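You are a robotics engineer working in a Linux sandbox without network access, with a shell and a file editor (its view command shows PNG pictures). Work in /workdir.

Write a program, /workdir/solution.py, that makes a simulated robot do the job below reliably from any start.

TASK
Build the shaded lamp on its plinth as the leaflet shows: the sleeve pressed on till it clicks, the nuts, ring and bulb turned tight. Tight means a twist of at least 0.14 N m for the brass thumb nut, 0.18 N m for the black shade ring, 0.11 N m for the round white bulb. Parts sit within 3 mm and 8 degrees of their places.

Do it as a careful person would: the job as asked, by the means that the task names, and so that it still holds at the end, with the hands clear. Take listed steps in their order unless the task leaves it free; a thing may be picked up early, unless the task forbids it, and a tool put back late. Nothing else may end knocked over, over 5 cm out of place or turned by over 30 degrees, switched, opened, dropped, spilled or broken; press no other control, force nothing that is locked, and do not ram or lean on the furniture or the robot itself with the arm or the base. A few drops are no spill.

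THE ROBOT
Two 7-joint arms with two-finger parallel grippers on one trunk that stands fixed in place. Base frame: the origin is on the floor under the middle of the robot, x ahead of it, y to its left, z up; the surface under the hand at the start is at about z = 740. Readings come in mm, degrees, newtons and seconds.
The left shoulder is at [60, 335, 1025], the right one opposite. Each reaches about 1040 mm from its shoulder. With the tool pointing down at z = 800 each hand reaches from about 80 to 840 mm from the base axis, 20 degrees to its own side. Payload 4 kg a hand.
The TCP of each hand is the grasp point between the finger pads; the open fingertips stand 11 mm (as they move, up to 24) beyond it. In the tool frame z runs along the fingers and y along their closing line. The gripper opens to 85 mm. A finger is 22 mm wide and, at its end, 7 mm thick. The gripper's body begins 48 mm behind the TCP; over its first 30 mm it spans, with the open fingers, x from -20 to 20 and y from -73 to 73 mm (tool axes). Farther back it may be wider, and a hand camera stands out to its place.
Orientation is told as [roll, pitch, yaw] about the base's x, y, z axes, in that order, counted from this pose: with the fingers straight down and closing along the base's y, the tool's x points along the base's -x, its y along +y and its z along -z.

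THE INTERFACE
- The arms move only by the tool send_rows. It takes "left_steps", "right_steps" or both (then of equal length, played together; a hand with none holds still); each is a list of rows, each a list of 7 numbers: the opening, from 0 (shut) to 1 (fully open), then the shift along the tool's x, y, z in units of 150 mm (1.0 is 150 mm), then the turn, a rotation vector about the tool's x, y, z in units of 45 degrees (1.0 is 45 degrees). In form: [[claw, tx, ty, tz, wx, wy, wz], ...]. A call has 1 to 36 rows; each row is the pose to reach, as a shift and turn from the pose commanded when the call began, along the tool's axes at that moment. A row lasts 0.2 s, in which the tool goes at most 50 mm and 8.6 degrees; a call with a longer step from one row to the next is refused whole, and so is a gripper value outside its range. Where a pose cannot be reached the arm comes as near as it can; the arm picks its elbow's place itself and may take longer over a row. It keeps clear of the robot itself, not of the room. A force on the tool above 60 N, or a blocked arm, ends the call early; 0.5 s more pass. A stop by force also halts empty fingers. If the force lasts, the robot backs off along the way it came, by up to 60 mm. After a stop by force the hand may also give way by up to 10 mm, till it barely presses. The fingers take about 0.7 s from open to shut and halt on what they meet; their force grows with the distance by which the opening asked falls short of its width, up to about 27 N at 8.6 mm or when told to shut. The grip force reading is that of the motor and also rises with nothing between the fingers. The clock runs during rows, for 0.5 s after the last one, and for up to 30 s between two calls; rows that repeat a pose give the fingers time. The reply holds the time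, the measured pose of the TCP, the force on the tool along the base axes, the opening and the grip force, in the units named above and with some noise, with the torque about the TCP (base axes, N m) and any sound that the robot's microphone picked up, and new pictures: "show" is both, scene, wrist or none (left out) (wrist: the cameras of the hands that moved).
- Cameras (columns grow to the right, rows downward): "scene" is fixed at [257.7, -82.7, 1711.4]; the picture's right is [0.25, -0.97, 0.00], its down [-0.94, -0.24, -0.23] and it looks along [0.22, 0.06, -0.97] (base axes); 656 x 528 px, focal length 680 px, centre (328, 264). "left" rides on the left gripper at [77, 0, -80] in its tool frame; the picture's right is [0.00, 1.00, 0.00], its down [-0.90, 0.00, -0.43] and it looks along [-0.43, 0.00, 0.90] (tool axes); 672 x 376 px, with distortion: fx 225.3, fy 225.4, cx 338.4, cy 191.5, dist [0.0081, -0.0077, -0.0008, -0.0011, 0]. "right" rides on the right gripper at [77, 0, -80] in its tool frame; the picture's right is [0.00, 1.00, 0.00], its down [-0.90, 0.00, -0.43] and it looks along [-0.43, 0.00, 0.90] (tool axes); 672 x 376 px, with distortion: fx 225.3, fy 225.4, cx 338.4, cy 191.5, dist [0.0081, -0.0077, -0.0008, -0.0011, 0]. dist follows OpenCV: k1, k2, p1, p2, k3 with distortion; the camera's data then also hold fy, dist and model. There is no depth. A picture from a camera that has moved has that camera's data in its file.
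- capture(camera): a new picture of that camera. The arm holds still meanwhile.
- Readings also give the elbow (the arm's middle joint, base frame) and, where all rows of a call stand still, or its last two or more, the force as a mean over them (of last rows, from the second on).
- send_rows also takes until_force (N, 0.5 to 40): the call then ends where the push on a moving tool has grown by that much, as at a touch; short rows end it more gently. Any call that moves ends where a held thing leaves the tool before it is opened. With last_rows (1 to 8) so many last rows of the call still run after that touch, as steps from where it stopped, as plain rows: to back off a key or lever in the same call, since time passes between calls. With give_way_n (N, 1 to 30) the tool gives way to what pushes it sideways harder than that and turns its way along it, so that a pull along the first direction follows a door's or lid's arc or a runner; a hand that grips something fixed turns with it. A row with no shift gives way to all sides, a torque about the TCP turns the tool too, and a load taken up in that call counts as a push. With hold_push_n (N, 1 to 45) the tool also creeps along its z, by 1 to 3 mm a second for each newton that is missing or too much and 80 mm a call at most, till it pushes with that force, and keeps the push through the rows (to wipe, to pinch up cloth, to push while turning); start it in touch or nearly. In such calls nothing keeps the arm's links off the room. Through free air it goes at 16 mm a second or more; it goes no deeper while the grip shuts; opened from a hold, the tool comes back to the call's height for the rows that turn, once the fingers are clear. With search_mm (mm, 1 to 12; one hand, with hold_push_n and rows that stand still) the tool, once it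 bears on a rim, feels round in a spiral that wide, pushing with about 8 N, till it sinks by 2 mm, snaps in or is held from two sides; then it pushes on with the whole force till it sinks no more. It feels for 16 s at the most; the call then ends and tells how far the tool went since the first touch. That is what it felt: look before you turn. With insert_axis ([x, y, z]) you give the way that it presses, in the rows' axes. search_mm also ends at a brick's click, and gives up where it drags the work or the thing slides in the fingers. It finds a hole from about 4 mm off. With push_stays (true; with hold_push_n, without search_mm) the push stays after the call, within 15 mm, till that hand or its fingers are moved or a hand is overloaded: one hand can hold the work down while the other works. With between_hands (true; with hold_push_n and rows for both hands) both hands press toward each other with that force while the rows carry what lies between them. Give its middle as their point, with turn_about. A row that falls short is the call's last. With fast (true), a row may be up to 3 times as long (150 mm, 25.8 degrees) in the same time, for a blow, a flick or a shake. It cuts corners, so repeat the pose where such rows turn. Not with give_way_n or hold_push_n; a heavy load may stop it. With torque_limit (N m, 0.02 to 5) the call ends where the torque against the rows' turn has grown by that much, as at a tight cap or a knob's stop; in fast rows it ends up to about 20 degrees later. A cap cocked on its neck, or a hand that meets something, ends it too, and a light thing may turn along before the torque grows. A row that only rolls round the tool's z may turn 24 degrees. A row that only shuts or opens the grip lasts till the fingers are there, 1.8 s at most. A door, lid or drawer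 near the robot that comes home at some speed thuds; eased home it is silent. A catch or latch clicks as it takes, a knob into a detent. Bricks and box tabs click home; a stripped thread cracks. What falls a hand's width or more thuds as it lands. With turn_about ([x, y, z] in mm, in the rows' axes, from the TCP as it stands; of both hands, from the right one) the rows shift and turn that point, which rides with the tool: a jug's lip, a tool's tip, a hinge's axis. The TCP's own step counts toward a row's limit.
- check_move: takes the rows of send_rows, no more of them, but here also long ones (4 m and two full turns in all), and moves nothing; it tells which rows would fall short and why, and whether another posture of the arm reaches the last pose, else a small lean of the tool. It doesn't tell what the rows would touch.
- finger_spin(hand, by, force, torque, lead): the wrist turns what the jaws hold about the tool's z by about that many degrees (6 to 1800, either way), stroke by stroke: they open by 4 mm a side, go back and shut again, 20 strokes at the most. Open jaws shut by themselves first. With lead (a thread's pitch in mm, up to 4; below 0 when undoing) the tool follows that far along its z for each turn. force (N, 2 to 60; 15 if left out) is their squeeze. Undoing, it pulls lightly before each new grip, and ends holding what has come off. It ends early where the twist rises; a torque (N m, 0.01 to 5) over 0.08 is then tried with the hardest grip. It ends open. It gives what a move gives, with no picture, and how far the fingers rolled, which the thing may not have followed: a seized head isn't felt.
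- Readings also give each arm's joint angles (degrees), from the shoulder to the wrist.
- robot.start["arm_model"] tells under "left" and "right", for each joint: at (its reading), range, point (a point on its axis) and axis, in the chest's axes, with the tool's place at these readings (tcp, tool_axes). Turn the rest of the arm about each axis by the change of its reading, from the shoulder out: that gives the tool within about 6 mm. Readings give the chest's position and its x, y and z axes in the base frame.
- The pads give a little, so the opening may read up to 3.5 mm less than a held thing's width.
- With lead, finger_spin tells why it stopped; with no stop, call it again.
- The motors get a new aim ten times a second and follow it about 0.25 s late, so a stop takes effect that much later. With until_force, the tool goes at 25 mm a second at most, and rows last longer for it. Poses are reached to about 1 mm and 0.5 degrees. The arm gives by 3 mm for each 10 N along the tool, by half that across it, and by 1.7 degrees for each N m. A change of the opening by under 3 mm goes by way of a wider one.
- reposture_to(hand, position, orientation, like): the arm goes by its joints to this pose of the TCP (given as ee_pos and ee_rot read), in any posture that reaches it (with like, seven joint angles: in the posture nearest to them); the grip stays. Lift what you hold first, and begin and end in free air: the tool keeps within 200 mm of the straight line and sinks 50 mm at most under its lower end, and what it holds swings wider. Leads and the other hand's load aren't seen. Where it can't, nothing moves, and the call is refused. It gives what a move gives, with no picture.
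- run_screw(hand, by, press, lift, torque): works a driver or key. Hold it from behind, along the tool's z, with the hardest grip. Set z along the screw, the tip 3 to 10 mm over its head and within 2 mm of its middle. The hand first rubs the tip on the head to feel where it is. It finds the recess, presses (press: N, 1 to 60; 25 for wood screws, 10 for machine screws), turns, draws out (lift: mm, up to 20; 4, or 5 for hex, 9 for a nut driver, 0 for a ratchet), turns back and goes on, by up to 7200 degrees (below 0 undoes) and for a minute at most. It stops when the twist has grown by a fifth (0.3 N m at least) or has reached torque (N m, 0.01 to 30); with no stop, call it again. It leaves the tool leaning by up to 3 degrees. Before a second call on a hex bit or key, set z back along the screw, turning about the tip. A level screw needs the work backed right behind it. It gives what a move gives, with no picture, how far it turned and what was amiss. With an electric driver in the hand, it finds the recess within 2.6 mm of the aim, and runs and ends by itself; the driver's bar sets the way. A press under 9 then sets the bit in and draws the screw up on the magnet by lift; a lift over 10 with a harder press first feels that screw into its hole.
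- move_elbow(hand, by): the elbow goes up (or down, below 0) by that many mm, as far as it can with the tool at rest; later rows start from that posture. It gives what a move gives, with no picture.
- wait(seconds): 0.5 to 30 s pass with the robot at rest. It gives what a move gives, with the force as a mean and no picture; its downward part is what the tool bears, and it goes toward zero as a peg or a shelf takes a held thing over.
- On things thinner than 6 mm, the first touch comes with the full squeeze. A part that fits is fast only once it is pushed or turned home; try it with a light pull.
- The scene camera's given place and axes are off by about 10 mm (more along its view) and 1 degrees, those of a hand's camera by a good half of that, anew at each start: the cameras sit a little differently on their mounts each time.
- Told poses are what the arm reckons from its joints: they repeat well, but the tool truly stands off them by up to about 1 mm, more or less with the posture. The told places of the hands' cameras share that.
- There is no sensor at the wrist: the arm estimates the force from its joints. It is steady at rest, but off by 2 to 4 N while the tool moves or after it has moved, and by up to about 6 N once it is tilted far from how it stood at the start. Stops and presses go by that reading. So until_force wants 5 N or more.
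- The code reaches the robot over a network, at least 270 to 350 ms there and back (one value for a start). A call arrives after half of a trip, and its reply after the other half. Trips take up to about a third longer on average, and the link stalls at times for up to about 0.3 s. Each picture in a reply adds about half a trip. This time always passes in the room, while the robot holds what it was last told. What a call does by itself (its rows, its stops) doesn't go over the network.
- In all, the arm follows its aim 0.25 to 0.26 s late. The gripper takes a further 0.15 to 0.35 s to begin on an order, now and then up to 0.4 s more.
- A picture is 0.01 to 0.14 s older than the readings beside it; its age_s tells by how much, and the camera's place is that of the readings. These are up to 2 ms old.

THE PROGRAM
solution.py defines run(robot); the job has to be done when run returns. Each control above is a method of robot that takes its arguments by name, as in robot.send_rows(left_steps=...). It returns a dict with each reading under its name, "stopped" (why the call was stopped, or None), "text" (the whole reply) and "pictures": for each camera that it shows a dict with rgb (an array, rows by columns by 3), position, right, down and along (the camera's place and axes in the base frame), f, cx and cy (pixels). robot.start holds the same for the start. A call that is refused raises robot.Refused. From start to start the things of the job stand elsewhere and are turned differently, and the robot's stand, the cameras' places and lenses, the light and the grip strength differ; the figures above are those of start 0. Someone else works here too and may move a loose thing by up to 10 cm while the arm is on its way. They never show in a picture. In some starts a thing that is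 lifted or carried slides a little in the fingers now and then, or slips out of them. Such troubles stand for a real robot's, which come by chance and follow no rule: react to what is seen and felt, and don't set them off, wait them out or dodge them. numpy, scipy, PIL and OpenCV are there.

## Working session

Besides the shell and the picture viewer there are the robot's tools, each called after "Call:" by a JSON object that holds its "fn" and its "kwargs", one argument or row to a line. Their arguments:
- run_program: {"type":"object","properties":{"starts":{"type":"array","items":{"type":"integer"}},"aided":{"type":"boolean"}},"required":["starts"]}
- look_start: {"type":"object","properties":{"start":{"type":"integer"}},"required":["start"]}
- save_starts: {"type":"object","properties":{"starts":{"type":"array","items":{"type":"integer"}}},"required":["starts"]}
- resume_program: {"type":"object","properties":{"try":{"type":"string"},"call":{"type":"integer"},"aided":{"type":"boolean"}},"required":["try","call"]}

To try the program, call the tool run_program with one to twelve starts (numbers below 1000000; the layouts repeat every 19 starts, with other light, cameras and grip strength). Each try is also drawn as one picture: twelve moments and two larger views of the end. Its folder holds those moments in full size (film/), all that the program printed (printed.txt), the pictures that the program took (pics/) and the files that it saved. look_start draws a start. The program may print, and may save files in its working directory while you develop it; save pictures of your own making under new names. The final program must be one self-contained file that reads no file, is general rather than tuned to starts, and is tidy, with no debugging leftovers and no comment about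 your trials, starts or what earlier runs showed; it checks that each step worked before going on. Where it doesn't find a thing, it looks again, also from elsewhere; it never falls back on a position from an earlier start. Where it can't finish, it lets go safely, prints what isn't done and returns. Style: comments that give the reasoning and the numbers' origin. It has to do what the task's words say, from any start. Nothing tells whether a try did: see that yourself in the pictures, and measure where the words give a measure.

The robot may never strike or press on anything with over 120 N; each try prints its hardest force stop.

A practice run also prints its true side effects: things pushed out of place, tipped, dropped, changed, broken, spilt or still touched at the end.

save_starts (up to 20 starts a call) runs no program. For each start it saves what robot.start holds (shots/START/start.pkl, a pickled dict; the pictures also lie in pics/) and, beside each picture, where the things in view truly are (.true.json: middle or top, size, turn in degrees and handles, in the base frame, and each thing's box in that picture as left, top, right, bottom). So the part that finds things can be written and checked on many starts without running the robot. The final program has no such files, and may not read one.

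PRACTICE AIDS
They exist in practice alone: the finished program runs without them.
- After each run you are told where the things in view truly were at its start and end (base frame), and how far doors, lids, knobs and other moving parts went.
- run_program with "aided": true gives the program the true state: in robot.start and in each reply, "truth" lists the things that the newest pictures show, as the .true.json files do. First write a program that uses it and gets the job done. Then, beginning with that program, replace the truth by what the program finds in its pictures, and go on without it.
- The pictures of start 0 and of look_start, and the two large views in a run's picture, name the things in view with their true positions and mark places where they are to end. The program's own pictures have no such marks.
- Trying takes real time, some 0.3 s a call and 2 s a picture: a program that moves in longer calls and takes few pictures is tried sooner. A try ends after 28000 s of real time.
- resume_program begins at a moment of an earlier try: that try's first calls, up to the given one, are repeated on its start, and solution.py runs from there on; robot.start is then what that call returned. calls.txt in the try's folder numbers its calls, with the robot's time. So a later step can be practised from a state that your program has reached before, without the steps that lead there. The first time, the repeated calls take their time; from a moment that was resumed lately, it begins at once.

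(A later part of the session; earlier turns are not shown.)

```bash
cd /workdir && wc -l dev/src/* && cat dev/src/a_geo.py dev/src/b_shapes.py
```

```text
  250 dev/src/a_geo.py
   48 dev/src/b_shapes.py
  214 dev/src/c_view.py
  194 dev/src/d_find.py
  155 dev/src/e_arm.py
  533 dev/src/f_job.py
 1394 total
import itertools
import math
import re
from dataclasses import dataclass
from functools import lru_cache

import cv2
import numpy as np
from scipy.optimize import least_squares
from scipy.spatial.transform import Rotation

# ---------------------------------------------------------------- geometry

UP = np.array([0.0, 0.0, 1.0])
TOOL_DOWN = np.diag([-1.0, 1.0, -1.0])      # the tool's axes at roll = pitch = yaw = 0


def unit(v):
    return v / (np.linalg.norm(v, axis=-1, keepdims=True) + 1e-9)


def turn(axis, degrees):
    return Rotation.from_rotvec(np.asarray(axis, float) * degrees, degrees=True).as_matrix()


def angle(a, b):
    return math.degrees(math.acos(np.clip(unit(a) @ unit(b), -1, 1)))


def swing(a, b):
    """The shortest rotation that takes direction a to direction b."""
    axis = np.cross(a, b)
    if np.linalg.norm(axis) < 1e-6:
        axis = np.cross(a, [0.6, 0.8, 0.0])
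    return turn(unit(axis), angle(a, b))


def wrap(degrees):
    return (degrees + 180) % 360 - 180


def evenly(weights, count):
    """So many indices, spread in proportion to the weights."""
    total = np.cumsum(weights)
    return np.searchsorted(total, (np.arange(count) + 0.5) / count * total[-1])


def tool_axes(roll=0.0, pitch=0.0, yaw=0.0):
    return Rotation.from_euler('xyz', [roll, pitch, yaw], degrees=True).as_matrix() @ TOOL_DOWN


class Pose:
    """A frame: origin p and axes R (as columns). Calling it maps points out of the frame."""

    def __init__(self, p=(0, 0, 0), R=np.eye(3)):
        self.p, self.R = np.array(p, float), np.array(R, float)

    def __call__(self, points):
        return np.asarray(points, float) @ self.R.T + self.p

    def __matmul__(self, other):
        return Pose(self(other.p), self.R @ other.R)

    def inverse(self):
        return Pose(-self.p @ self.R, self.R.T)

    def shifted(self, by):
        return Pose(self.p + by, self.R)

    def spun(self, degrees):
        """Turned about its own z."""
        return Pose(self.p, self.R @ turn(UP, degrees))

    def gap(self, other):
        """How far another pose is from this one: mm and degrees."""
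        cos = (np.trace(self.R.T @ other.R) - 1) / 2
        return np.linalg.norm(other.p - self.p), math.degrees(math.acos(np.clip(cos, -1, 1)))

    @property
    def axis(self):
        return self.R[:, 2]

    @property
    def tilt(self):
        return angle(self.axis, UP)


# ---------------------------------------------------------------- the gripper

def fingertip(width):
    """How far the tips stand beyond the TCP: 11 mm open, 24 mm shut, on a link 56.8 mm long."""
    return math.sqrt(56.8 ** 2 - (width / 2 - 5.46) ** 2) - 32.04


def hand_slabs(width):
    """The hand as convex slabs in the tool frame, those that its camera sees first. Each is an
    outline of (y, z) corners, drawn out from one x to another."""
    gap, tip = width / 2, fingertip(width)
    pad = [(gap, tip), (gap + 7.5, tip), (gap + 7.5, tip - 20), (gap + 14, tip - 38), (gap, tip - 38)]
    links = [(gap, tip - 38), (gap + 14, tip - 38), (gap + 31, tip - 50),
             (61 + 0.14 * width, -63 - 0.28 * width), (38, -92), (8, -78)]
    slabs = [(-half, half, np.array(corners) * [side, 1]) for half, corners in ((11, pad), (19, links)) for side in (1, -1)]
    for x0, x1, y, z0, z1 in ((-20, 20, 38, -92, -62),          # palm
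                              (-42, 42, 42, -150, -85),         # motor
                              (-48, 48, 48, -330, -150),        # wrist
                              (0, 85, 52, -175, -125),          # the wing on the wrist
                              (20, 100, 20, -110, -68)):        # camera
        slabs.append((x0, x1, np.array([(-y, z0), (y, z0), (y, z1), (-y, z1)])))
    return [np.array([np.c_[np.full(len(corners), x), corners] for x in (x0, x1)]) for x0, x1, corners in slabs]


@lru_cache(64)
def hand_points(width):
    """Points on the two pads, 4 mm apart, and on the rest of the hand, 12 mm apart."""
    points = []
    for k, (low, high) in enumerate(hand_slabs(width)):
        spacing = 4 if k < 2 else 12
        edge = np.vstack([np.linspace(a, b, 2 + int(np.linalg.norm(b - a) / spacing))[1:]
                          for a, b in zip(low, np.roll(low, -1, 0))])
        face = np.vstack([low.mean(0) + (edge[::2] - low.mean(0)) * share for share in (0.33, 0.67)])
        shifts = np.linspace(0, high[0] - low[0], 2 + int((high - low)[0, 0] / spacing))
        points.append(np.vstack([*(edge + shifts[:, None]), face, face + shifts[-1]]))
    return np.vstack(points[:2]), np.vstack(points[2:])


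# ---------------------------------------------------------------- shapes

class Piece:
    """A profile of (radius, height) corners swept round an upright axis, or round a core
    rectangle of the given half sizes. Corners marked with a third entry show as edges."""

    CELL = 0.25     # mm, the grid of the inside test

    def __init__(self, profile, core=(0, 0), at=(0, 0), ball=None):
        self.corners = np.array([c[:2] for c in profile], float)
        self.core, self.at, self.ball = np.array(core, float), np.array([*at, 0.0]), ball
        self.low = self.corners.min(0) - 1
        grid = np.zeros(((self.corners.max(0) + 2 - self.low) / self.CELL).astype(int)[::-1], np.uint8)
        polygon = self.corners.copy()
        polygon[polygon[:, 0] == 0, 0] = -1     # reach over the axis, which the erosion must spare
        cv2.fillPoly(grid, [np.round((polygon - self.low) / self.CELL).astype(np.int32)], 1)
        self.grid = cv2.erode(grid, np.ones((5, 5), np.uint8))
        rings = [self.ring(*c[:2], 2.0) for c in profile if len(c) > 2]
        self.rim = np.vstack([p for p, _ in rings])
        self.rim_way = np.vstack([np.cross(UP, out) for _, out in rings])
        self.rim_weight = np.hstack([np.full(len(p), c[2]) for (p, _), c in
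                                     zip(rings, [c for c in profile if len(c) > 2])])
        self.walk = []      # (radius, height, unit step along the profile), every 2 mm
        for a, b in zip(self.corners, np.roll(self.corners, -1, 0)):
            n = max(1, round(np.linalg.norm(b - a) / 2))
            self.walk += [(*(a + (b - a) * (k + 0.5) / n), *unit(b - a)) for k in range(n) if a[0] or b[0]]
        self.walk = np.array(self.walk)

    def ring(self, radius, height, spacing):
        """Points of one level line, with their outward directions."""
        n = max(3, round(radius * math.pi / 2 / spacing))
        points, outs = [], []
        for k in range(4):
            a = (k + (np.arange(n) + 0.5) / n) * math.pi / 2
            out = np.c_[np.cos(a), np.sin(a)]
            corner = np.sign(out[0]) * self.core
            side = np.round([math.cos((k + 1) * math.pi / 2), math.sin((k + 1) * math.pi / 2)])
            way = np.array([-side[1], side[0]])
            run = np.arange(spacing / 2, 2 * abs(way @ self.core), spacing)[:, None]
            points += [corner + radius * out, corner + radius * side + run * way]
            outs += [out, np.tile(side, (len(run), 1))]
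        points, outs = np.vstack(points), np.vstack(outs)
        return np.c_[points, np.full(len(points), height)] + self.at, np.c_[outs, np.zeros(len(outs))]

    def skin(self, spacing):
        rings = [self.ring(r, h, spacing)[0] for r, h, _, _ in self.walk[::max(1, round(spacing / 2))]]
        x, y = np.meshgrid(*[np.arange(-half, half, spacing) for half in self.core])
        return np.vstack(rings + [np.c_[x.ravel(), y.ravel(), np.full(x.size, self.corners[:, 1].max())] + self.at])

    def inside(self, points):
        q = points - self.at
        r = np.hypot(np.maximum(abs(q[..., 0]) - self.core[0], 0), np.maximum(abs(q[..., 1]) - self.core[1], 0))
        column = ((r - self.low[0]) / self.CELL + 0.5).astype(int).clip(0, self.grid.shape[1] - 1)
        row = ((q[..., 2] - self.low[1]) / self.CELL + 0.5).astype(int).clip(0, self.grid.shape[0] - 1)
        return self.grid[row, column] > 0

    def outline(self, eye):
        """Rows of (point, direction, weight) on the edges, and on the limbs as seen from eye."""
        rows = [np.c_[self.rim, self.rim_way, self.rim_weight]]
        if not self.core.any():
            e = eye - self.at
            r, h, dr, dh = self.walk.T
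            # Where the line of sight grazes a cone: its normal (dh, -dr) is square to that line.
            cos = (dh * r + dr * (e[2] - h)) / (dh * math.hypot(e[0], e[1]) + 1e-9)
            on = (abs(cos) < 0.95) & (dh > 0.3)
            if self.ball:
                on &= h < self.ball[2]
            for sign in (1, -1):
                a = math.atan2(e[1], e[0]) + sign * np.arccos(cos[on])
                out = np.c_[np.cos(a), np.sin(a), np.zeros(len(a))]
                rows.append(np.c_[out * r[on, None] + np.outer(h[on], UP) + self.at,
                                  out * dr[on, None] + np.outer(dh[on], UP), np.ones(len(a))])
        if self.ball:
            radius, height, neck = self.ball
            sight = eye - height * UP
            lift = radius / np.linalg.norm(sight)
            a = np.linspace(0, 2 * math.pi, round(math.pi * radius), endpoint=False)
            out = np.c_[np.cos(a), np.sin(a), 0 * a] @ swing(UP, sight).T
            points = height * UP + radius * (lift * unit(sight) + math.sqrt(1 - lift ** 2) * out)
            rows.append(np.c_[points, np.cross(unit(sight), out), np.ones(len(a))][points[:, 2] > neck])
        return np.vstack(rows)


class Shape:
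    """A thing made of pieces. Its origin is the middle of its underside."""

    def __init__(self, *pieces):
        self.pieces = pieces
        self.round = not any(p.core.any() for p in pieces)
        self.height = max(p.corners[:, 1].max() for p in pieces)
        self.middle = (pieces[0].ball[1] if pieces[0].ball else self.height / 2) * UP
        self.radius = max(p.corners[:, 0].max() + p.core.max() for p in pieces)
        self.skin = np.vstack([p.skin(2.5 if self.radius < 65 else 5) for p in pieces])
        self.rims = np.vstack([p.ring(r, h, 6)[0] for p in pieces for r, h in p.corners])
        self.size = np.linalg.norm(self.rims - self.middle, axis=1).max()
        self.sketches = None

    def in_sight(self, points, eye):
        reach = np.arange(1.0, min(2 * self.size + 20, 90), 1.5)
        path = points[:, None] + unit(eye - points)[:, None] * reach[:, None]
        return ~np.any([p.inside(path).any(1) for p in self.pieces], 0)

    def outline(self, eye):
        rows = np.vstack([p.outline(eye) for p in self.pieces])
        return rows[self.in_sight(rows[:, :3], eye)]

    def sketch(self, degrees):
        """Outline rows, and 24 points on the thing followed by 24 just beside it, as seen from
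        +x so many degrees off the axis. They are tabled, so that many poses are tried at once."""
        if self.sketches is None:
            lines, dots = [], []
            for a in range(0, 181, 4) if self.round else [0]:
                axes = turn([0, 1, 0], a)
                eye = self.middle + 200 * axes[:, 2]
                rows, skin = self.outline(eye), self.skin[self.in_sight(self.skin, eye)]
                lines.append(rows[evenly(rows[:, 6], 48)])
                hull = cv2.convexHull(np.float32((self.skin - self.middle) @ axes[:, :2]))[:, 0]
                sides = np.roll(hull, -1, 0) - hull
                border = (hull + sides * np.linspace(0, 0.9, 10)[:, None, None]).swapaxes(0, 1).reshape(-1, 2)
                border = border[evenly(np.repeat(np.linalg.norm(sides, axis=1), 10), 24)]
                dots.append(np.r_[skin[evenly(np.ones(len(skin)), 24)],
                                  self.middle + (border + 4 * unit(border)) @ axes[:, :2].T])
            self.sketches = np.float32(lines), np.float32(dots)
        row = np.minimum(np.round(degrees / 4).astype(int), len(self.sketches[0]) - 1)
        return self.sketches[0][row], self.sketches[1][row]


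# The kit, in mm, as measured in the hand cameras' pictures. A corner's third entry says how
# much its edge counts: faint and crowded edges less, small sharp holes more.
TABLE = 740         # as the task states it
STROKE = 305        # degrees of one turning stroke, out of the last joint's 350
STUD = 45           # from the plinth's middle, along its length
PLINTH_BACK = 50    # its middle from the board's, towards the leaflet
PLINTH = Shape(Piece([(0, 0), (8, 0), (8, 19, 1), (5, 22, 0.5), (0, 22)], core=(62, 42)),
               *[Piece([(0, 22), (2.4, 22), (2.4, 35, 1), (0, 35)], at=(x, 0)) for x in (-STUD, STUD)])
BOARD = Shape(Piece([(0, 0), (8, 0), (8, 12, 1), (3.4, 12, 1), (0, 12)], core=(117, 260)))
HOLDER = Shape(Piece([(0, 0), (11.8, 0.5, 0.7), (12, 5.8, 1), (0, 6)], core=(46, 10)),
               Piece([(15, 6, 0.7), (19.1, 5.8, 0.5), (19.5, 14, 0.5), (14.9, 14, 1)]),
               *[Piece([(2.9, 0), (4, 0), (4, 6), (2.9, 6, 3)], at=(x, 0)) for x in (-STUD, STUD)])
NUT = Shape(Piece([(2.5, 0, 2), (6.1, 0, 1), (6.1, 3.6, 0.5), (10.8, 3.6, 1), (10.9, 11.7, 1), (2.5, 12, 2)]))
INSERT = Shape(Piece([(0, 0), (13.9, 0, 1), (14, 15.8, 1), (11.7, 16.6, 0.7), (8.4, 16.6, 1), (3.9, 16.6),
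                      (3.9, 17.4, 1), (0, 18)]))
SLEEVE = Shape(Piece([(14.5, 0.4, 0.5), (19.5, 0, 1), (19.5, 13.5), (24.9, 13.5, 1), (25, 16.8, 1), (19.5, 17),
                      (19.5, 39.7, 1), (14.6, 39.8, 1)]))
SHADE = Shape(Piece([(20.8, 0), (36.5, 0), (60, 19.8), (58.8, 20.9, 1), (36, 1.2), (20.8, 1.1, 2)]))
RING = Shape(Piece([(20.4, 0.5, 1), (27.6, 0.2, 1), (27.6, 12.7, 1), (20.4, 12.8, 1)]))
BULB = Shape(Piece([(0, 0), (5, 0), (12.9, 5.5, 1), (13.1, 24.5, 1), (14, 30), (17, 40), (20.4, 46.5), (22.5, 56),
                    (19.5, 67.2), (11.2, 75.5), (0, 78.5)], ball=(22.5, 56, 44)))


@dataclass(eq=False)
class Part:
    name: str
    shape: Shape
    colour: str
    seat: tuple             # its origin when it is home, in the plinth's frame
    entry: float            # how far above that it first meets what it goes on
    grip: tuple             # height of the grasp on its axis, width there, how far the tips pass it
    thread: tuple = None    # pitch, length of thread, tightening torque
    pose: Pose = None       # None while it is not known
    placed: bool = False    # it has been put on the lamp
    home: bool = False      # and was seen to be on its seat


def kit():
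    """The parts in the leaflet's order."""
    return [Part('holder', HOLDER, 'white', (0, 0, 22), 13, (4, 44, 2.5)),
            *[Part('thumb nut', NUT, 'brass', (x, 0, 28), 7, (8, 21.8, 3.5), (1, 5.5, 0.22)) for x in (-STUD, STUD)],
            Part('insert', INSERT, 'beige', (0, 0, 28), 8, (14, 28, 4)),
            Part('sleeve', SLEEVE, 'black', (0, 0, 36), 10, (31, 39, 8)),
            Part('shade', SHADE, 'white', (0, 0, 53.5), 22.5, (11.9, 3, 0)),
            Part('shade ring', RING, 'black', (0, 0, 54.6), 21.4, (9, 55.4, 3), (2.6, 8, 0.3)),
            Part('bulb', BULB, 'white', (0, 0, 46.6), 29.4, (56, 45, 12), (3.6, 9, 0.2))]
```

```bash
cd /workdir && cat dev/src/c_view.py dev/src/d_find.py
```

```text
# ---------------------------------------------------------------- pictures

# Colours as ranges of redness, goldness and lightness: logarithms of ratios to the green mat
# in the same camera, which takes out that camera's cast and gain.
COLOURS = {'mat': ((-0.4, 0.08), (-0.1, 0.25), (-0.8, 0.4)),
           'wood': ((0.36, 0.8), (-0.15, 0.1), (-0.9, 0.0)),
           'brass': ((0.05, 0.9), (0.1, 2), (-2, 1.5)),
           'beige': ((0.15, 0.7), (-0.13, 2), (-0.6, 1.3)),
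           'black': ((-0.1, 0.6), (-0.4, 0.1), (-5, -0.4)),
           'white': ((0.03, 0.5), (-0.35, 0.02), (0.15, 3))}


def lookup(image, uv, how=cv2.INTER_LINEAR):
    """The image's values at a two-dimensional array of points."""
    return cv2.remap(image, np.float32(uv), None, how)


class View:
    """One picture, freed of its distortion, with the place it was taken from."""

    CELL = 4        # pixels, the grid of the map of what blocks the sight

    def __init__(self, picture, mount=np.zeros(6)):
        self.f = np.array([picture['f'], picture.get('fy', picture['f'])])
        self.centre = np.array([picture['cx'], picture['cy']])
        self.K = np.array([[self.f[0], 0, self.centre[0]], [0, self.f[1], self.centre[1]], [0, 0, 1]])
        self.size = picture['rgb'].shape[1::-1]
        source, _ = cv2.initUndistortRectifyMap(self.K, np.array(picture.get('dist', np.zeros(5)), float),
                                                None, self.K, self.size, cv2.CV_32FC2)
        self.rgb = cv2.remap(np.ascontiguousarray(picture['rgb']), source, None, cv2.INTER_CUBIC,
                             borderMode=cv2.BORDER_REPLICATE)
        axes = np.array([picture['right'], picture['down'], picture['along']], float).T
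        self.told = Pose(picture['position'], Rotation.from_matrix(axes).as_matrix())
        self.remount(mount)
        self.free = np.full((self.size[1] // self.CELL, self.size[0] // self.CELL), 1e4, np.float32)
        self.free[[0, -1]] = self.free[:, [0, -1]] = 0
        self.mat, self.maps = None, {}

    def remount(self, mount):
        """Corrects the told place by a shift and a turn in the camera's own axes."""
        self.pose = self.told @ Pose(mount[:3], turn(mount[3:], 1))

    def project(self, points):
        q = np.float32(points - self.pose.p) @ np.float32(self.K @ self.pose.R.T).T
        depth = np.maximum(q[..., 2], 1)
        return q[..., :2] / depth[..., None], depth

    def rays(self, uv):
        """Directions in the camera's axes, of depth 1."""
        return np.concatenate([(uv - self.centre) / self.f, np.ones_like(uv[..., :1])], -1)

    def block(self, corners):
        """Notes that the sight ends at the convex body with these corners."""
        uv, depth = self.project(corners)
        shadow = np.zeros(self.free.shape, np.uint8)
        cv2.fillConvexPoly(shadow, cv2.convexHull(np.int32(uv[depth > 5] / self.CELL)), 1)
        shadow = cv2.dilate(shadow, np.ones((3, 3), np.uint8)) > 0
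        self.free[shadow] = np.minimum(self.free[shadow], np.median(depth) - 10)

    def cell(self, uv):
        index = (uv / self.CELL).astype(int)
        return index[..., 1].clip(0, self.free.shape[0] - 1), index[..., 0].clip(0, self.free.shape[1] - 1)

    def sees(self, uv, depth):
        return (depth > 20) & (depth < self.free[self.cell(uv)])

    def colour(self, name):
        """How well each pixel agrees with one of COLOURS, from 0 to 255."""
        if name not in self.maps:
            r, g, b = np.moveaxis(np.log((cv2.GaussianBlur(np.float32(self.rgb), None, 0.8) + 6) / (self.mat + 6)), 2, 0)
            agreement = 255.0
            for value, (low, high), soft in zip((r - g, g - b - 0.55 * (r - g), (r + g + b) / 3),
                                                COLOURS[name], (0.1, 0.1, 0.3)):
                agreement = agreement * np.clip(np.minimum(value - low, high - value) / soft + 0.5, 0, 1)
            self.maps[name] = np.uint8(agreement)
        return self.maps[name]

    def rough_edges(self, uv, normal):
        """Like the second measure of edges(), but on a blurred picture, and quick."""
        if 'edges' not in self.maps:
            soft = cv2.GaussianBlur(np.float32(self.rgb), None, 1.2)
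            gx, gy = (cv2.Sobel(soft, -1, dx, 1 - dx, scale=0.125) for dx in (1, 0))
            xx, yy, xy = (gx * gx).sum(2), (gy * gy).sum(2), (gx * gy).sum(2)
            doubled = np.dstack([xx - yy, 2 * xy]) / (xx + yy + (2.5 + 0.01 * soft.sum(2)) ** 2)[..., None]
            self.maps['edges'] = np.int16(1000 * doubled)
        m, x, y = lookup(self.maps['edges'], uv), normal[..., 0], normal[..., 1]
        return (m[..., 0] * (x * x - y * y) + m[..., 1] * 2 * x * y) / 1000

    def edges(self, uv, normal):
        """By how much the colour changes faster across an edge than along it: as it is, and
        scaled to level off at 1 for clear edges, whatever their contrast."""
        if 'fine' not in self.maps:
            self.maps['fine'] = cv2.GaussianBlur(np.int16(self.rgb) * 16, None, 0.6)
        a, b, c, d = (np.float32(lookup(self.maps['fine'], uv + 0.5 * way, cv2.INTER_CUBIC)) / 16
                      for way in (normal, -normal, normal[..., ::-1] * [1, -1], normal[..., ::-1] * [-1, 1]))
        across, along = ((a - b) ** 2).sum(-1), ((c - d) ** 2).sum(-1)
        faint = 3.2 + 0.013 * c.sum(-1)     # the grain, which grows with the brightness
        return across - along, (across - along) / (across + along + faint ** 2)

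    def across(self, points, ways):
        """Where edge points fall in the picture, whether they are in sight, and the edge's normal."""
        uv, depth = self.project(points)
        along = unit(self.project(points + 0.5 * ways)[0] - uv)
        return uv, self.sees(uv, depth), np.stack([-along[..., 1], along[..., 0]], -1)


def calibrate(views):
    """The camera's error on its mount: the one that makes the rays to each spot, seen in two of
    the pictures, meet. Returns it and those spots, or None if too few were matched."""
    sift = cv2.SIFT_create(contrastThreshold=0.012, enable_precise_upscale=True)
    spots = []
    for view in views:
        keys, marks = sift.detectAndCompute(cv2.cvtColor(view.rgb, cv2.COLOR_RGB2GRAY), None)
        uv = np.array([k.pt for k in keys])
        use = (np.array([k.size for k in keys]) < 10) & view.sees(uv, 150)
        spots.append((unit(view.rays(uv[use])), np.sqrt(marks / marks.sum(1, keepdims=True))[use]))
    pairs, rays = [], []
    for i, a in enumerate(views):
        for j, b in enumerate(views[:i]):
            alike = spots[i][1] @ spots[j][1].T
            best, top = alike.argmax(1), np.sort(alike, 1)[:, -2:]
            sure = (alike.argmax(0)[best] == np.arange(len(best))) & (1 - top[:, 1] < 0.64 * (1 - top[:, 0]))
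            ra, rb = spots[i][0][sure], spots[j][0][best[sure]]
            wa, wb, base = ra @ a.told.R.T, rb @ b.told.R.T, b.told.p - a.told.p
            square = np.cross(wa, wb)
            size = (square ** 2).sum(1) + 1e-9
            ta, tb = ((np.cross(base, w) * square).sum(1) / size for w in (wb, wa))
            near = (abs(square @ base) < 25 * np.sqrt(size)) & (np.minimum(ta, tb) > 120) & (np.maximum(ta, tb) < 700)
            pairs += [(i, j)] * near.sum()
            rays.append(np.stack([ra[near], rb[near]], 1))
    if len(pairs) < 150:
        return None
    pairs, rays = np.array(pairs), np.vstack(rays)

    def sights(mount):
        for view in views:
            view.remount(mount)
        axes, places = np.array([v.pose.R for v in views]), np.array([v.pose.p for v in views])
        return *np.einsum('npij,npj->pni', axes[pairs], rays), places[pairs[:, 0]], places[pairs[:, 1]]

    def misses(mount):
        wa, wb, a, b = sights(mount)
        spread = (np.cross(b - a, wa) ** 2 + np.cross(b - a, wb) ** 2).sum(1)
        return (np.cross(wa, wb) * (b - a)).sum(1) / np.sqrt(spread) * views[0].f[0]

    mount = np.zeros(6)
    for pixels in (3, 1, 0.4):
        mount = least_squares(misses, mount, loss='cauchy', f_scale=pixels).x
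    wa, wb, a, b = sights(mount)
    square = np.cross(wa, wb)
    size = (square ** 2).sum(1) + 1e-9
    points = a + wa * ((np.cross(b - a, wb) * square).sum(1) / size)[:, None]
    return mount, points[(abs(misses(mount)) < 0.7) & (size > 0.15 ** 2)]


# ---------------------------------------------------------------- fitting a shape to pictures

def visible_outline(shape, pose, view, covers):
    """The rows of the shape's outline that are hidden neither by itself nor by the covers."""
    rows = shape.outline(pose.inverse()(view.pose.p))
    for cover in covers:
        into = cover.pose.inverse()
        points, eye = (into @ pose)(rows[:, :3]), into(view.pose.p)
        off = np.linalg.norm(np.cross(cover.shape.middle - points, unit(eye - points)), axis=1)
        doubtful = np.flatnonzero(off < cover.shape.size)
        rows = np.delete(rows, doubtful[~cover.shape.in_sight(points[doubtful], eye)], 0)
    return rows


def fit(shape, pose, views, shift=(5, 5, 5), twist=(10, 10, 10), reach=4.0, covers=(), axes=np.eye(3)):
    """Moves the shape until its outline lies on the pictures' edges. shift (mm) and twist
    (degrees) say how far off the given pose may be, along and about these axes; reach is
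    how far, in pixels, edges are first looked for. Returns the pose, the share of the outline
    that lies on an edge, and how much outline was in sight (about 1 for each 2 mm)."""
    both = np.kron(np.eye(2), axes)
    stiffness = both / np.r_[shift, np.radians(twist)] ** 2 @ both.T
    moved, share, amount = np.zeros(6), 0.0, 0.0
    for pixels in [reach, reach] + list(np.geomspace(reach, 1.5, 4)) + [1.5]:
        steps = np.arange(-math.ceil(2 * pixels) - 1, math.ceil(2 * pixels) + 2) / 2
        middle = pose(shape.middle)
        H, g, share, amount = stiffness.copy(), -stiffness @ moved, 0.0, 0.0
        for view in views:
            rows = visible_outline(shape, pose, view, covers)
            points = pose(rows[:, :3])
            uv, seen, normal = view.across(points, rows[:, 3:6] @ pose.R.T)
            if seen.sum() < 5:
                continue
            points, uv, normal, weight = points[seen], uv[seen], normal[seen], rows[seen, 6]
            raw, clear = view.edges(uv[:, None] + normal[:, None] * steps[:, None], normal[:, None])
            raw = np.sqrt(np.maximum(raw, 0))
            before, here, after = raw[:, :-2], raw[:, 1:-1], raw[:, 2:]
            appeal = ((here >= before) & (here > after)) * here ** 0.5 * np.exp(-(steps[1:-1] / pixels) ** 2)
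            pick = np.arange(len(uv)), appeal.argmax(1)
            bend = np.minimum(before[pick] - 2 * here[pick] + after[pick], -1e-6)
            off = steps[1:-1][pick[1]] + np.clip(0.25 * (before[pick] - after[pick]) / bend, -0.25, 0.25)
            trust = weight * (appeal[pick] > 0) * np.maximum(clear[:, 1:-1][pick], 0)
            share += trust @ np.exp(-(off / 0.9) ** 2)
            amount += weight.sum()
            # Pixels across the edge for each mm that a point moves. Neighbouring points err
            # together, so each counts as good to 1 pixel only.
            q = (points - view.pose.p) @ view.pose.R
            slope = normal * view.f / q[:, 2:]
            slope = np.c_[slope, -(slope * q[:, :2]).sum(1) / q[:, 2]] @ view.pose.R.T
            J = np.c_[slope, np.cross(points - middle, slope)]
            trust /= 1 + (off / (0.4 * pixels)) ** 2
            H += (J.T * trust) @ J
            g += (J.T * trust) @ off
        step = np.linalg.solve(H, g)
        moved += step
        R = Rotation.from_rotvec(step[3:]).as_matrix() @ pose.R
        pose = Pose(middle + step[:3] - R @ shape.middle, R)
    return pose, share / max(amount, 1), amount


# ---------------------------------------------------------------- the bench

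def sheet_of_points(xs, ys, z):
    x, y = np.meshgrid(xs, ys, indexing='ij')
    return np.dstack([x, y, np.zeros(x.shape) + z])


def colour_map(views, name, points):
    """The share of the pictures that show that colour at each point; 0 where none sees it."""
    total, weights = 0, 1e-3
    for view in views:
        uv, depth = view.project(points)
        weight = view.sees(uv, depth) * (250 / np.maximum(depth, 200)) ** 2
        total, weights = total + weight * lookup(view.colour(name), uv) / 255, weights + weight
    return np.float32(total / weights)


def mat_colour(views):
    """The mat is the one large green thing: about a tenth of a picture from above the bench."""
    pixels = np.vstack([cv2.resize(v.rgb, None, fx=0.25, fy=0.25, interpolation=cv2.INTER_AREA).reshape(-1, 3)
                        for v in views]).astype(np.float32)
    green = np.log(pixels + 30) @ [-0.5, 1, -0.5]
    return np.median(pixels[green > np.percentile(green, 93)], 0)


def find_board(views, table):
    """The board's pose to a few mm: a green oblong with the brown plinth behind its middle.
    Its x points to the back. Returns None if there is no such thing."""
    cell = 4
    points = sheet_of_points(np.arange(-100, 1200, cell), np.arange(-750, 750, cell), table + BOARD.height)
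    mat, wood = colour_map(views, 'mat', points), colour_map(views, 'wood', points)
    patch, best = sheet_of_points(*[np.arange(-80, 81) * cell] * 2, 0), (0.6, None)
    for yaw in np.arange(-75, 76, 1.5):
        u, v, _ = np.moveaxis(patch @ turn(UP, yaw), 2, 0)
        beyond = np.maximum(abs(u) - 121, abs(v) - 264)
        plinth = (abs(u - PLINTH_BACK) < 50) & (abs(v) < 70)
        inner, border, margin = (beyond < 0) & ~plinth, (beyond > -20) & (beyond < 0), (beyond > 0) & (beyond < 20)
        green = 0.5 * inner / inner.sum() + 0.5 * border / border.sum() - margin / margin.sum()
        score = cv2.filter2D(mat, -1, np.float32(green)) + cv2.filter2D(wood, -1, np.float32(0.5 * plinth / plinth.sum()))
        top = np.unravel_index(score.argmax(), score.shape)
        if score[top] > best[0]:
            best = score[top], Pose([*points[top][:2], table], turn(UP, yaw))
    return best[1]


class Bench:
    """The board with what is fixed on and round it, as maps of heights in the board's frame."""

    CELL, CORNER, CELLS = 1.5, np.array([-330.0, -600.0]), (540, 800)

    def __init__(self, board, spots):
        """spots are points seen in the room; those on the leaflet tell where its foot stands."""
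        self.board = board
        u, v = np.indices(self.CELLS) * self.CELL + self.CORNER[:, None, None]
        self.ground = np.float32(BOARD.height * ((abs(u) < 125) & (abs(v) < 268)))
        self.ground[(abs(u - PLINTH_BACK) < 62) & (abs(v) < 34)] = 23       # the plinth's four blocks
        self.ground[(abs(u - PLINTH_BACK) < 24) & (abs(v) < 83)] = 23

        lean = math.tan(math.radians(36))       # of the leaflets, which are 265 mm high
        x, y, z = board.inverse()(spots).T
        on = (x > 130) & (x - lean * z > 110) & (x - lean * z < 260) & (abs(y) < 200) & (z > 20) & (z < 260)
        foot = np.array([140.0, 0.0])           # if it is not made out: close behind the board
        if on.sum() > 30:
            foot = least_squares(lambda f: (x - lean * z - f[0] - f[1] * y)[on], [np.median((x - lean * z)[on]), 0],
                                 loss='cauchy', f_scale=3).x
        self.foot = foot
        neighbour = v < -287
        self.barred = np.float32(np.maximum.reduce([
            self.ground, np.clip((u + 4 - np.where(neighbour, 112, foot[0] + foot[1] * v)) / lean, 0, 270),
            35 * ((abs(u + 67) < 24) & (abs(v + 215) < 24)),                # the block for the bulb
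            13 * (neighbour & (u > -127)), 48 * ((v < -305) & (u > -127))]))    # the next board and its things

    def cell(self, points):
        local = (points - self.board.p) @ self.board.R
        index = np.rint((local[..., :2] - self.CORNER) / self.CELL).astype(int)
        return index[..., 0].clip(0, self.CELLS[0] - 1), index[..., 1].clip(0, self.CELLS[1] - 1)

    def relief(self, things, margin=None):
        """A function that tells how far points are above the bench with these things on it.
        With a margin, all is taken as that much wider, and as high as it may be."""
        tops = np.zeros(self.CELLS, np.float32)
        for thing in things:
            points = thing.pose(thing.shape.skin)
            np.maximum.at(tops, self.cell(points), points[:, 2] - self.board.p[2])
        heights = cv2.morphologyEx(tops, cv2.MORPH_CLOSE, np.ones((5, 5), np.uint8))
        if margin is None:
            heights = np.maximum(heights, self.ground)
        else:
            disc = cv2.getStructuringElement(cv2.MORPH_ELLIPSE, [2 * round(margin / self.CELL) + 1] * 2)
            heights = cv2.dilate(np.maximum(heights, self.barred), disc)
        return lambda points: points[..., 2] - self.board.p[2] - heights[self.cell(points)]


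# ---------------------------------------------------------------- finding a part

def likeness(part, middles, axes, views):
    """For many poses at once (the shape's middles and axes): how well its outline lies on
    edges, and by how much its colour stands out. Returns a score of both, and the colour's share."""
    shape, sums = part.shape, np.zeros((4, len(middles)))
    for view in views:
        uv, depth = view.project(middles)
        near = np.flatnonzero(view.sees(uv, depth) & (depth < 400))
        if not len(near):
            continue
        R, sight = axes[near], unit(view.pose.p - middles[near])
        z = R[:, :, 2]
        if shape.round:
            y = unit(np.cross(z, sight))
            R = np.stack([np.cross(y, z), y, z], 2)
        rows, dots = shape.sketch(np.degrees(np.arccos((z * sight).sum(1))))
        back, origins = np.float32(R.swapaxes(1, 2)), np.float32(middles[near] - z * shape.middle[2])[:, None]
        uv, seen, normal = view.across(rows[..., :3] @ back + origins, rows[..., 3:6] @ back)
        shown = lookup(view.colour(part.colour), view.project(dots @ back + origins)[0]) / 255
        weight = seen.mean(1) ** 2 * (250 / np.maximum(depth[near], 200)) ** 2
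        edge = (view.rough_edges(uv, normal) * seen).sum(1) / (seen.sum(1) + 1)
        sums[:, near] += weight * np.array([np.ones(len(near)), edge, shown[:, :24].mean(1), shown[:, 24:].mean(1)])
    edge, inside, beside = sums[1:] / (sums[0] + 0.3)
    return edge + 0.5 * inside - 0.35 * beside, inside


def candidates(part, views, bench, others, places):
    """The likeliest poses of a part that lies somewhere among the places (a sheet of points).
    Poses are sown where its colour shows, let down onto the bench, and bred: the best of each
    patch and of each way up go on, with ever smaller random changes."""
    shape, rng, above = part.shape, np.random.default_rng(0), bench.relief(others)
    places = places - above(places)[..., None] * UP
    chance = np.maximum(*[colour_map(views, part.colour, places + height * UP)
                          for height in (0.72 * shape.height, min(shape.radius, shape.height / 2))])
    chance = cv2.blur(chance, [int(shape.radius / 2) | 1] * 2)
    for other in others:
        if other.colour == part.colour and not other.home:
            chance[np.linalg.norm((places - other.pose(other.shape.middle))[..., :2], axis=2) < 0.7 * other.shape.radius] = 0
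    count = 1200
    where = places.reshape(-1, 3)[evenly(chance.ravel() ** 2 + 1e-9, count)]
    where[:, 2] = 0     # x, y and the height of the gap under it
    tilts = rng.choice([0, 0, 0, 0, 20, 45, 70, 90, 105, 180] if shape.round and shape is not SHADE else [0, 0, 12], count)
    axes = Rotation.from_euler('zyz', np.c_[rng.uniform(0, 360, count), tilts, rng.uniform(0, 360, count)], degrees=True)
    rims = np.float32(shape.rims[evenly(np.ones(len(shape.rims)), 80)] - shape.middle)
    kept = np.zeros((0, 16))    # score, where, middle, axes
    for size, keep in zip(np.geomspace(1, 0.12, 12), (90, 70, 50, 40, 30, 24, 18, 14, 12, 10, 8, 8)):
        R = axes.as_matrix()
        middles = where * [1, 1, 0]
        middles[:, 2] = where[:, 2] - above(middles[:, None] + rims @ R.swapaxes(1, 2)).min(1)
        score = likeness(part, middles, R, views)[0] - 0.004 * where[:, 2]
        kept = np.vstack([kept, np.c_[score, where, middles, R.reshape(-1, 9)]])
        kept = kept[np.argsort(-kept[:, 0])]
        ways = kept[:, 9::3] if shape.round else kept[:, 7::3]
        chosen, left = [], np.ones(len(kept), bool)
        while left.any() and len(chosen) < keep:
            chosen.append(left.argmax())
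            apart = np.linalg.norm(kept[:, 4:7] - kept[chosen[-1], 4:7], axis=1)
            left &= (apart > 0.6 * shape.radius) | (ways @ ways[chosen[-1]] < 0.8)
        kept = kept[chosen]
        children = kept[np.arange(max(6 * len(kept), 250)) % len(kept)]
        noise = rng.normal(size=(len(children), 6)) * size * rng.choice([0.3, 1], (len(children), 1))
        where = children[:, 1:4] + noise[:, :3] * [*[2 + 0.15 * shape.radius] * 2, 2]
        where[:, 2] = np.maximum(where[:, 2], 0)
        axes = (Rotation.from_rotvec(noise[:, 3:] * ([25, 25, 25] if shape.radius < 30 else [4, 4, 20]), degrees=True)
                * Rotation.from_matrix(children[:, 7:].reshape(-1, 3, 3)))
    return [Pose(row[4:7] - row[9::3] * shape.middle[2], row[7:].reshape(3, 3)) for row in kept]


def locate(part, views, bench, others, places):
    """The part's pose if it shows among the places, else None."""
    shape, above, found = part.shape, bench.relief(others), []
    for pose in candidates(part, views, bench, others, places)[:5]:
        middle = pose(shape.middle)
        if any(np.linalg.norm(middle - o.pose(o.shape.middle)) < 0.75 * min(o.shape.radius, 20) + 4 for o in others):
            continue    # that is the other thing
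        near = sorted((v for v in views if v.sees(*v.project(middle))), key=lambda v: np.linalg.norm(v.pose.p - middle))[:6]
        covers = [o for o in others if o.shape is not PLINTH]
        pose, share, amount = fit(shape, pose, near, (3, 3, 1), reach=3, covers=covers)
        score, colour = likeness(part, pose(shape.middle)[None], pose.R[None], views)
        if len(near) < 2 or colour[0] < 0.3 or score[0] + share < 0.9:
            continue
        # Either way up, a nut or the insert looks much alike. The true way rests on what is
        # under it (tried a little to each side, for the board's edge) and explains more lines.
        gap = min(abs(above(pose(shape.rims) + [x, y, 0]).min()) for x in (-2, 0, 2) for y in (-2, 0, 2))
        found.append((score[0] + share - 0.05 * min(gap, 5) + 0.25 * math.log(amount / len(near)), pose, near, covers))
    if not found:
        return None
    _, pose, near, covers = max(found, key=lambda f: f[0])
    axis = -pose.axis if shape is RING and pose.tilt > 90 else pose.axis
    if angle(axis, UP) < (30 if shape is BULB else 5):     # it can only be standing square
        R = bench.board.R if shape.round else swing(axis, UP) @ pose.R
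        pose = Pose(pose(shape.middle) - shape.middle, R)
        return fit(shape, pose, near, (2, 2, 2), (0.01, 0.01, 0.01 if shape.round else 2), 2, covers)[0]
    if shape.round:     # choose its y level, so that a hand can close along it
        level = unit(np.cross(UP, axis) + 0.03 * bench.board.R[:, 1])
        R = np.c_[np.cross(level, axis), level, axis]
        return Pose(pose(shape.middle) - axis * shape.middle[2], Rotation.from_matrix(R).as_matrix())
    return pose
```

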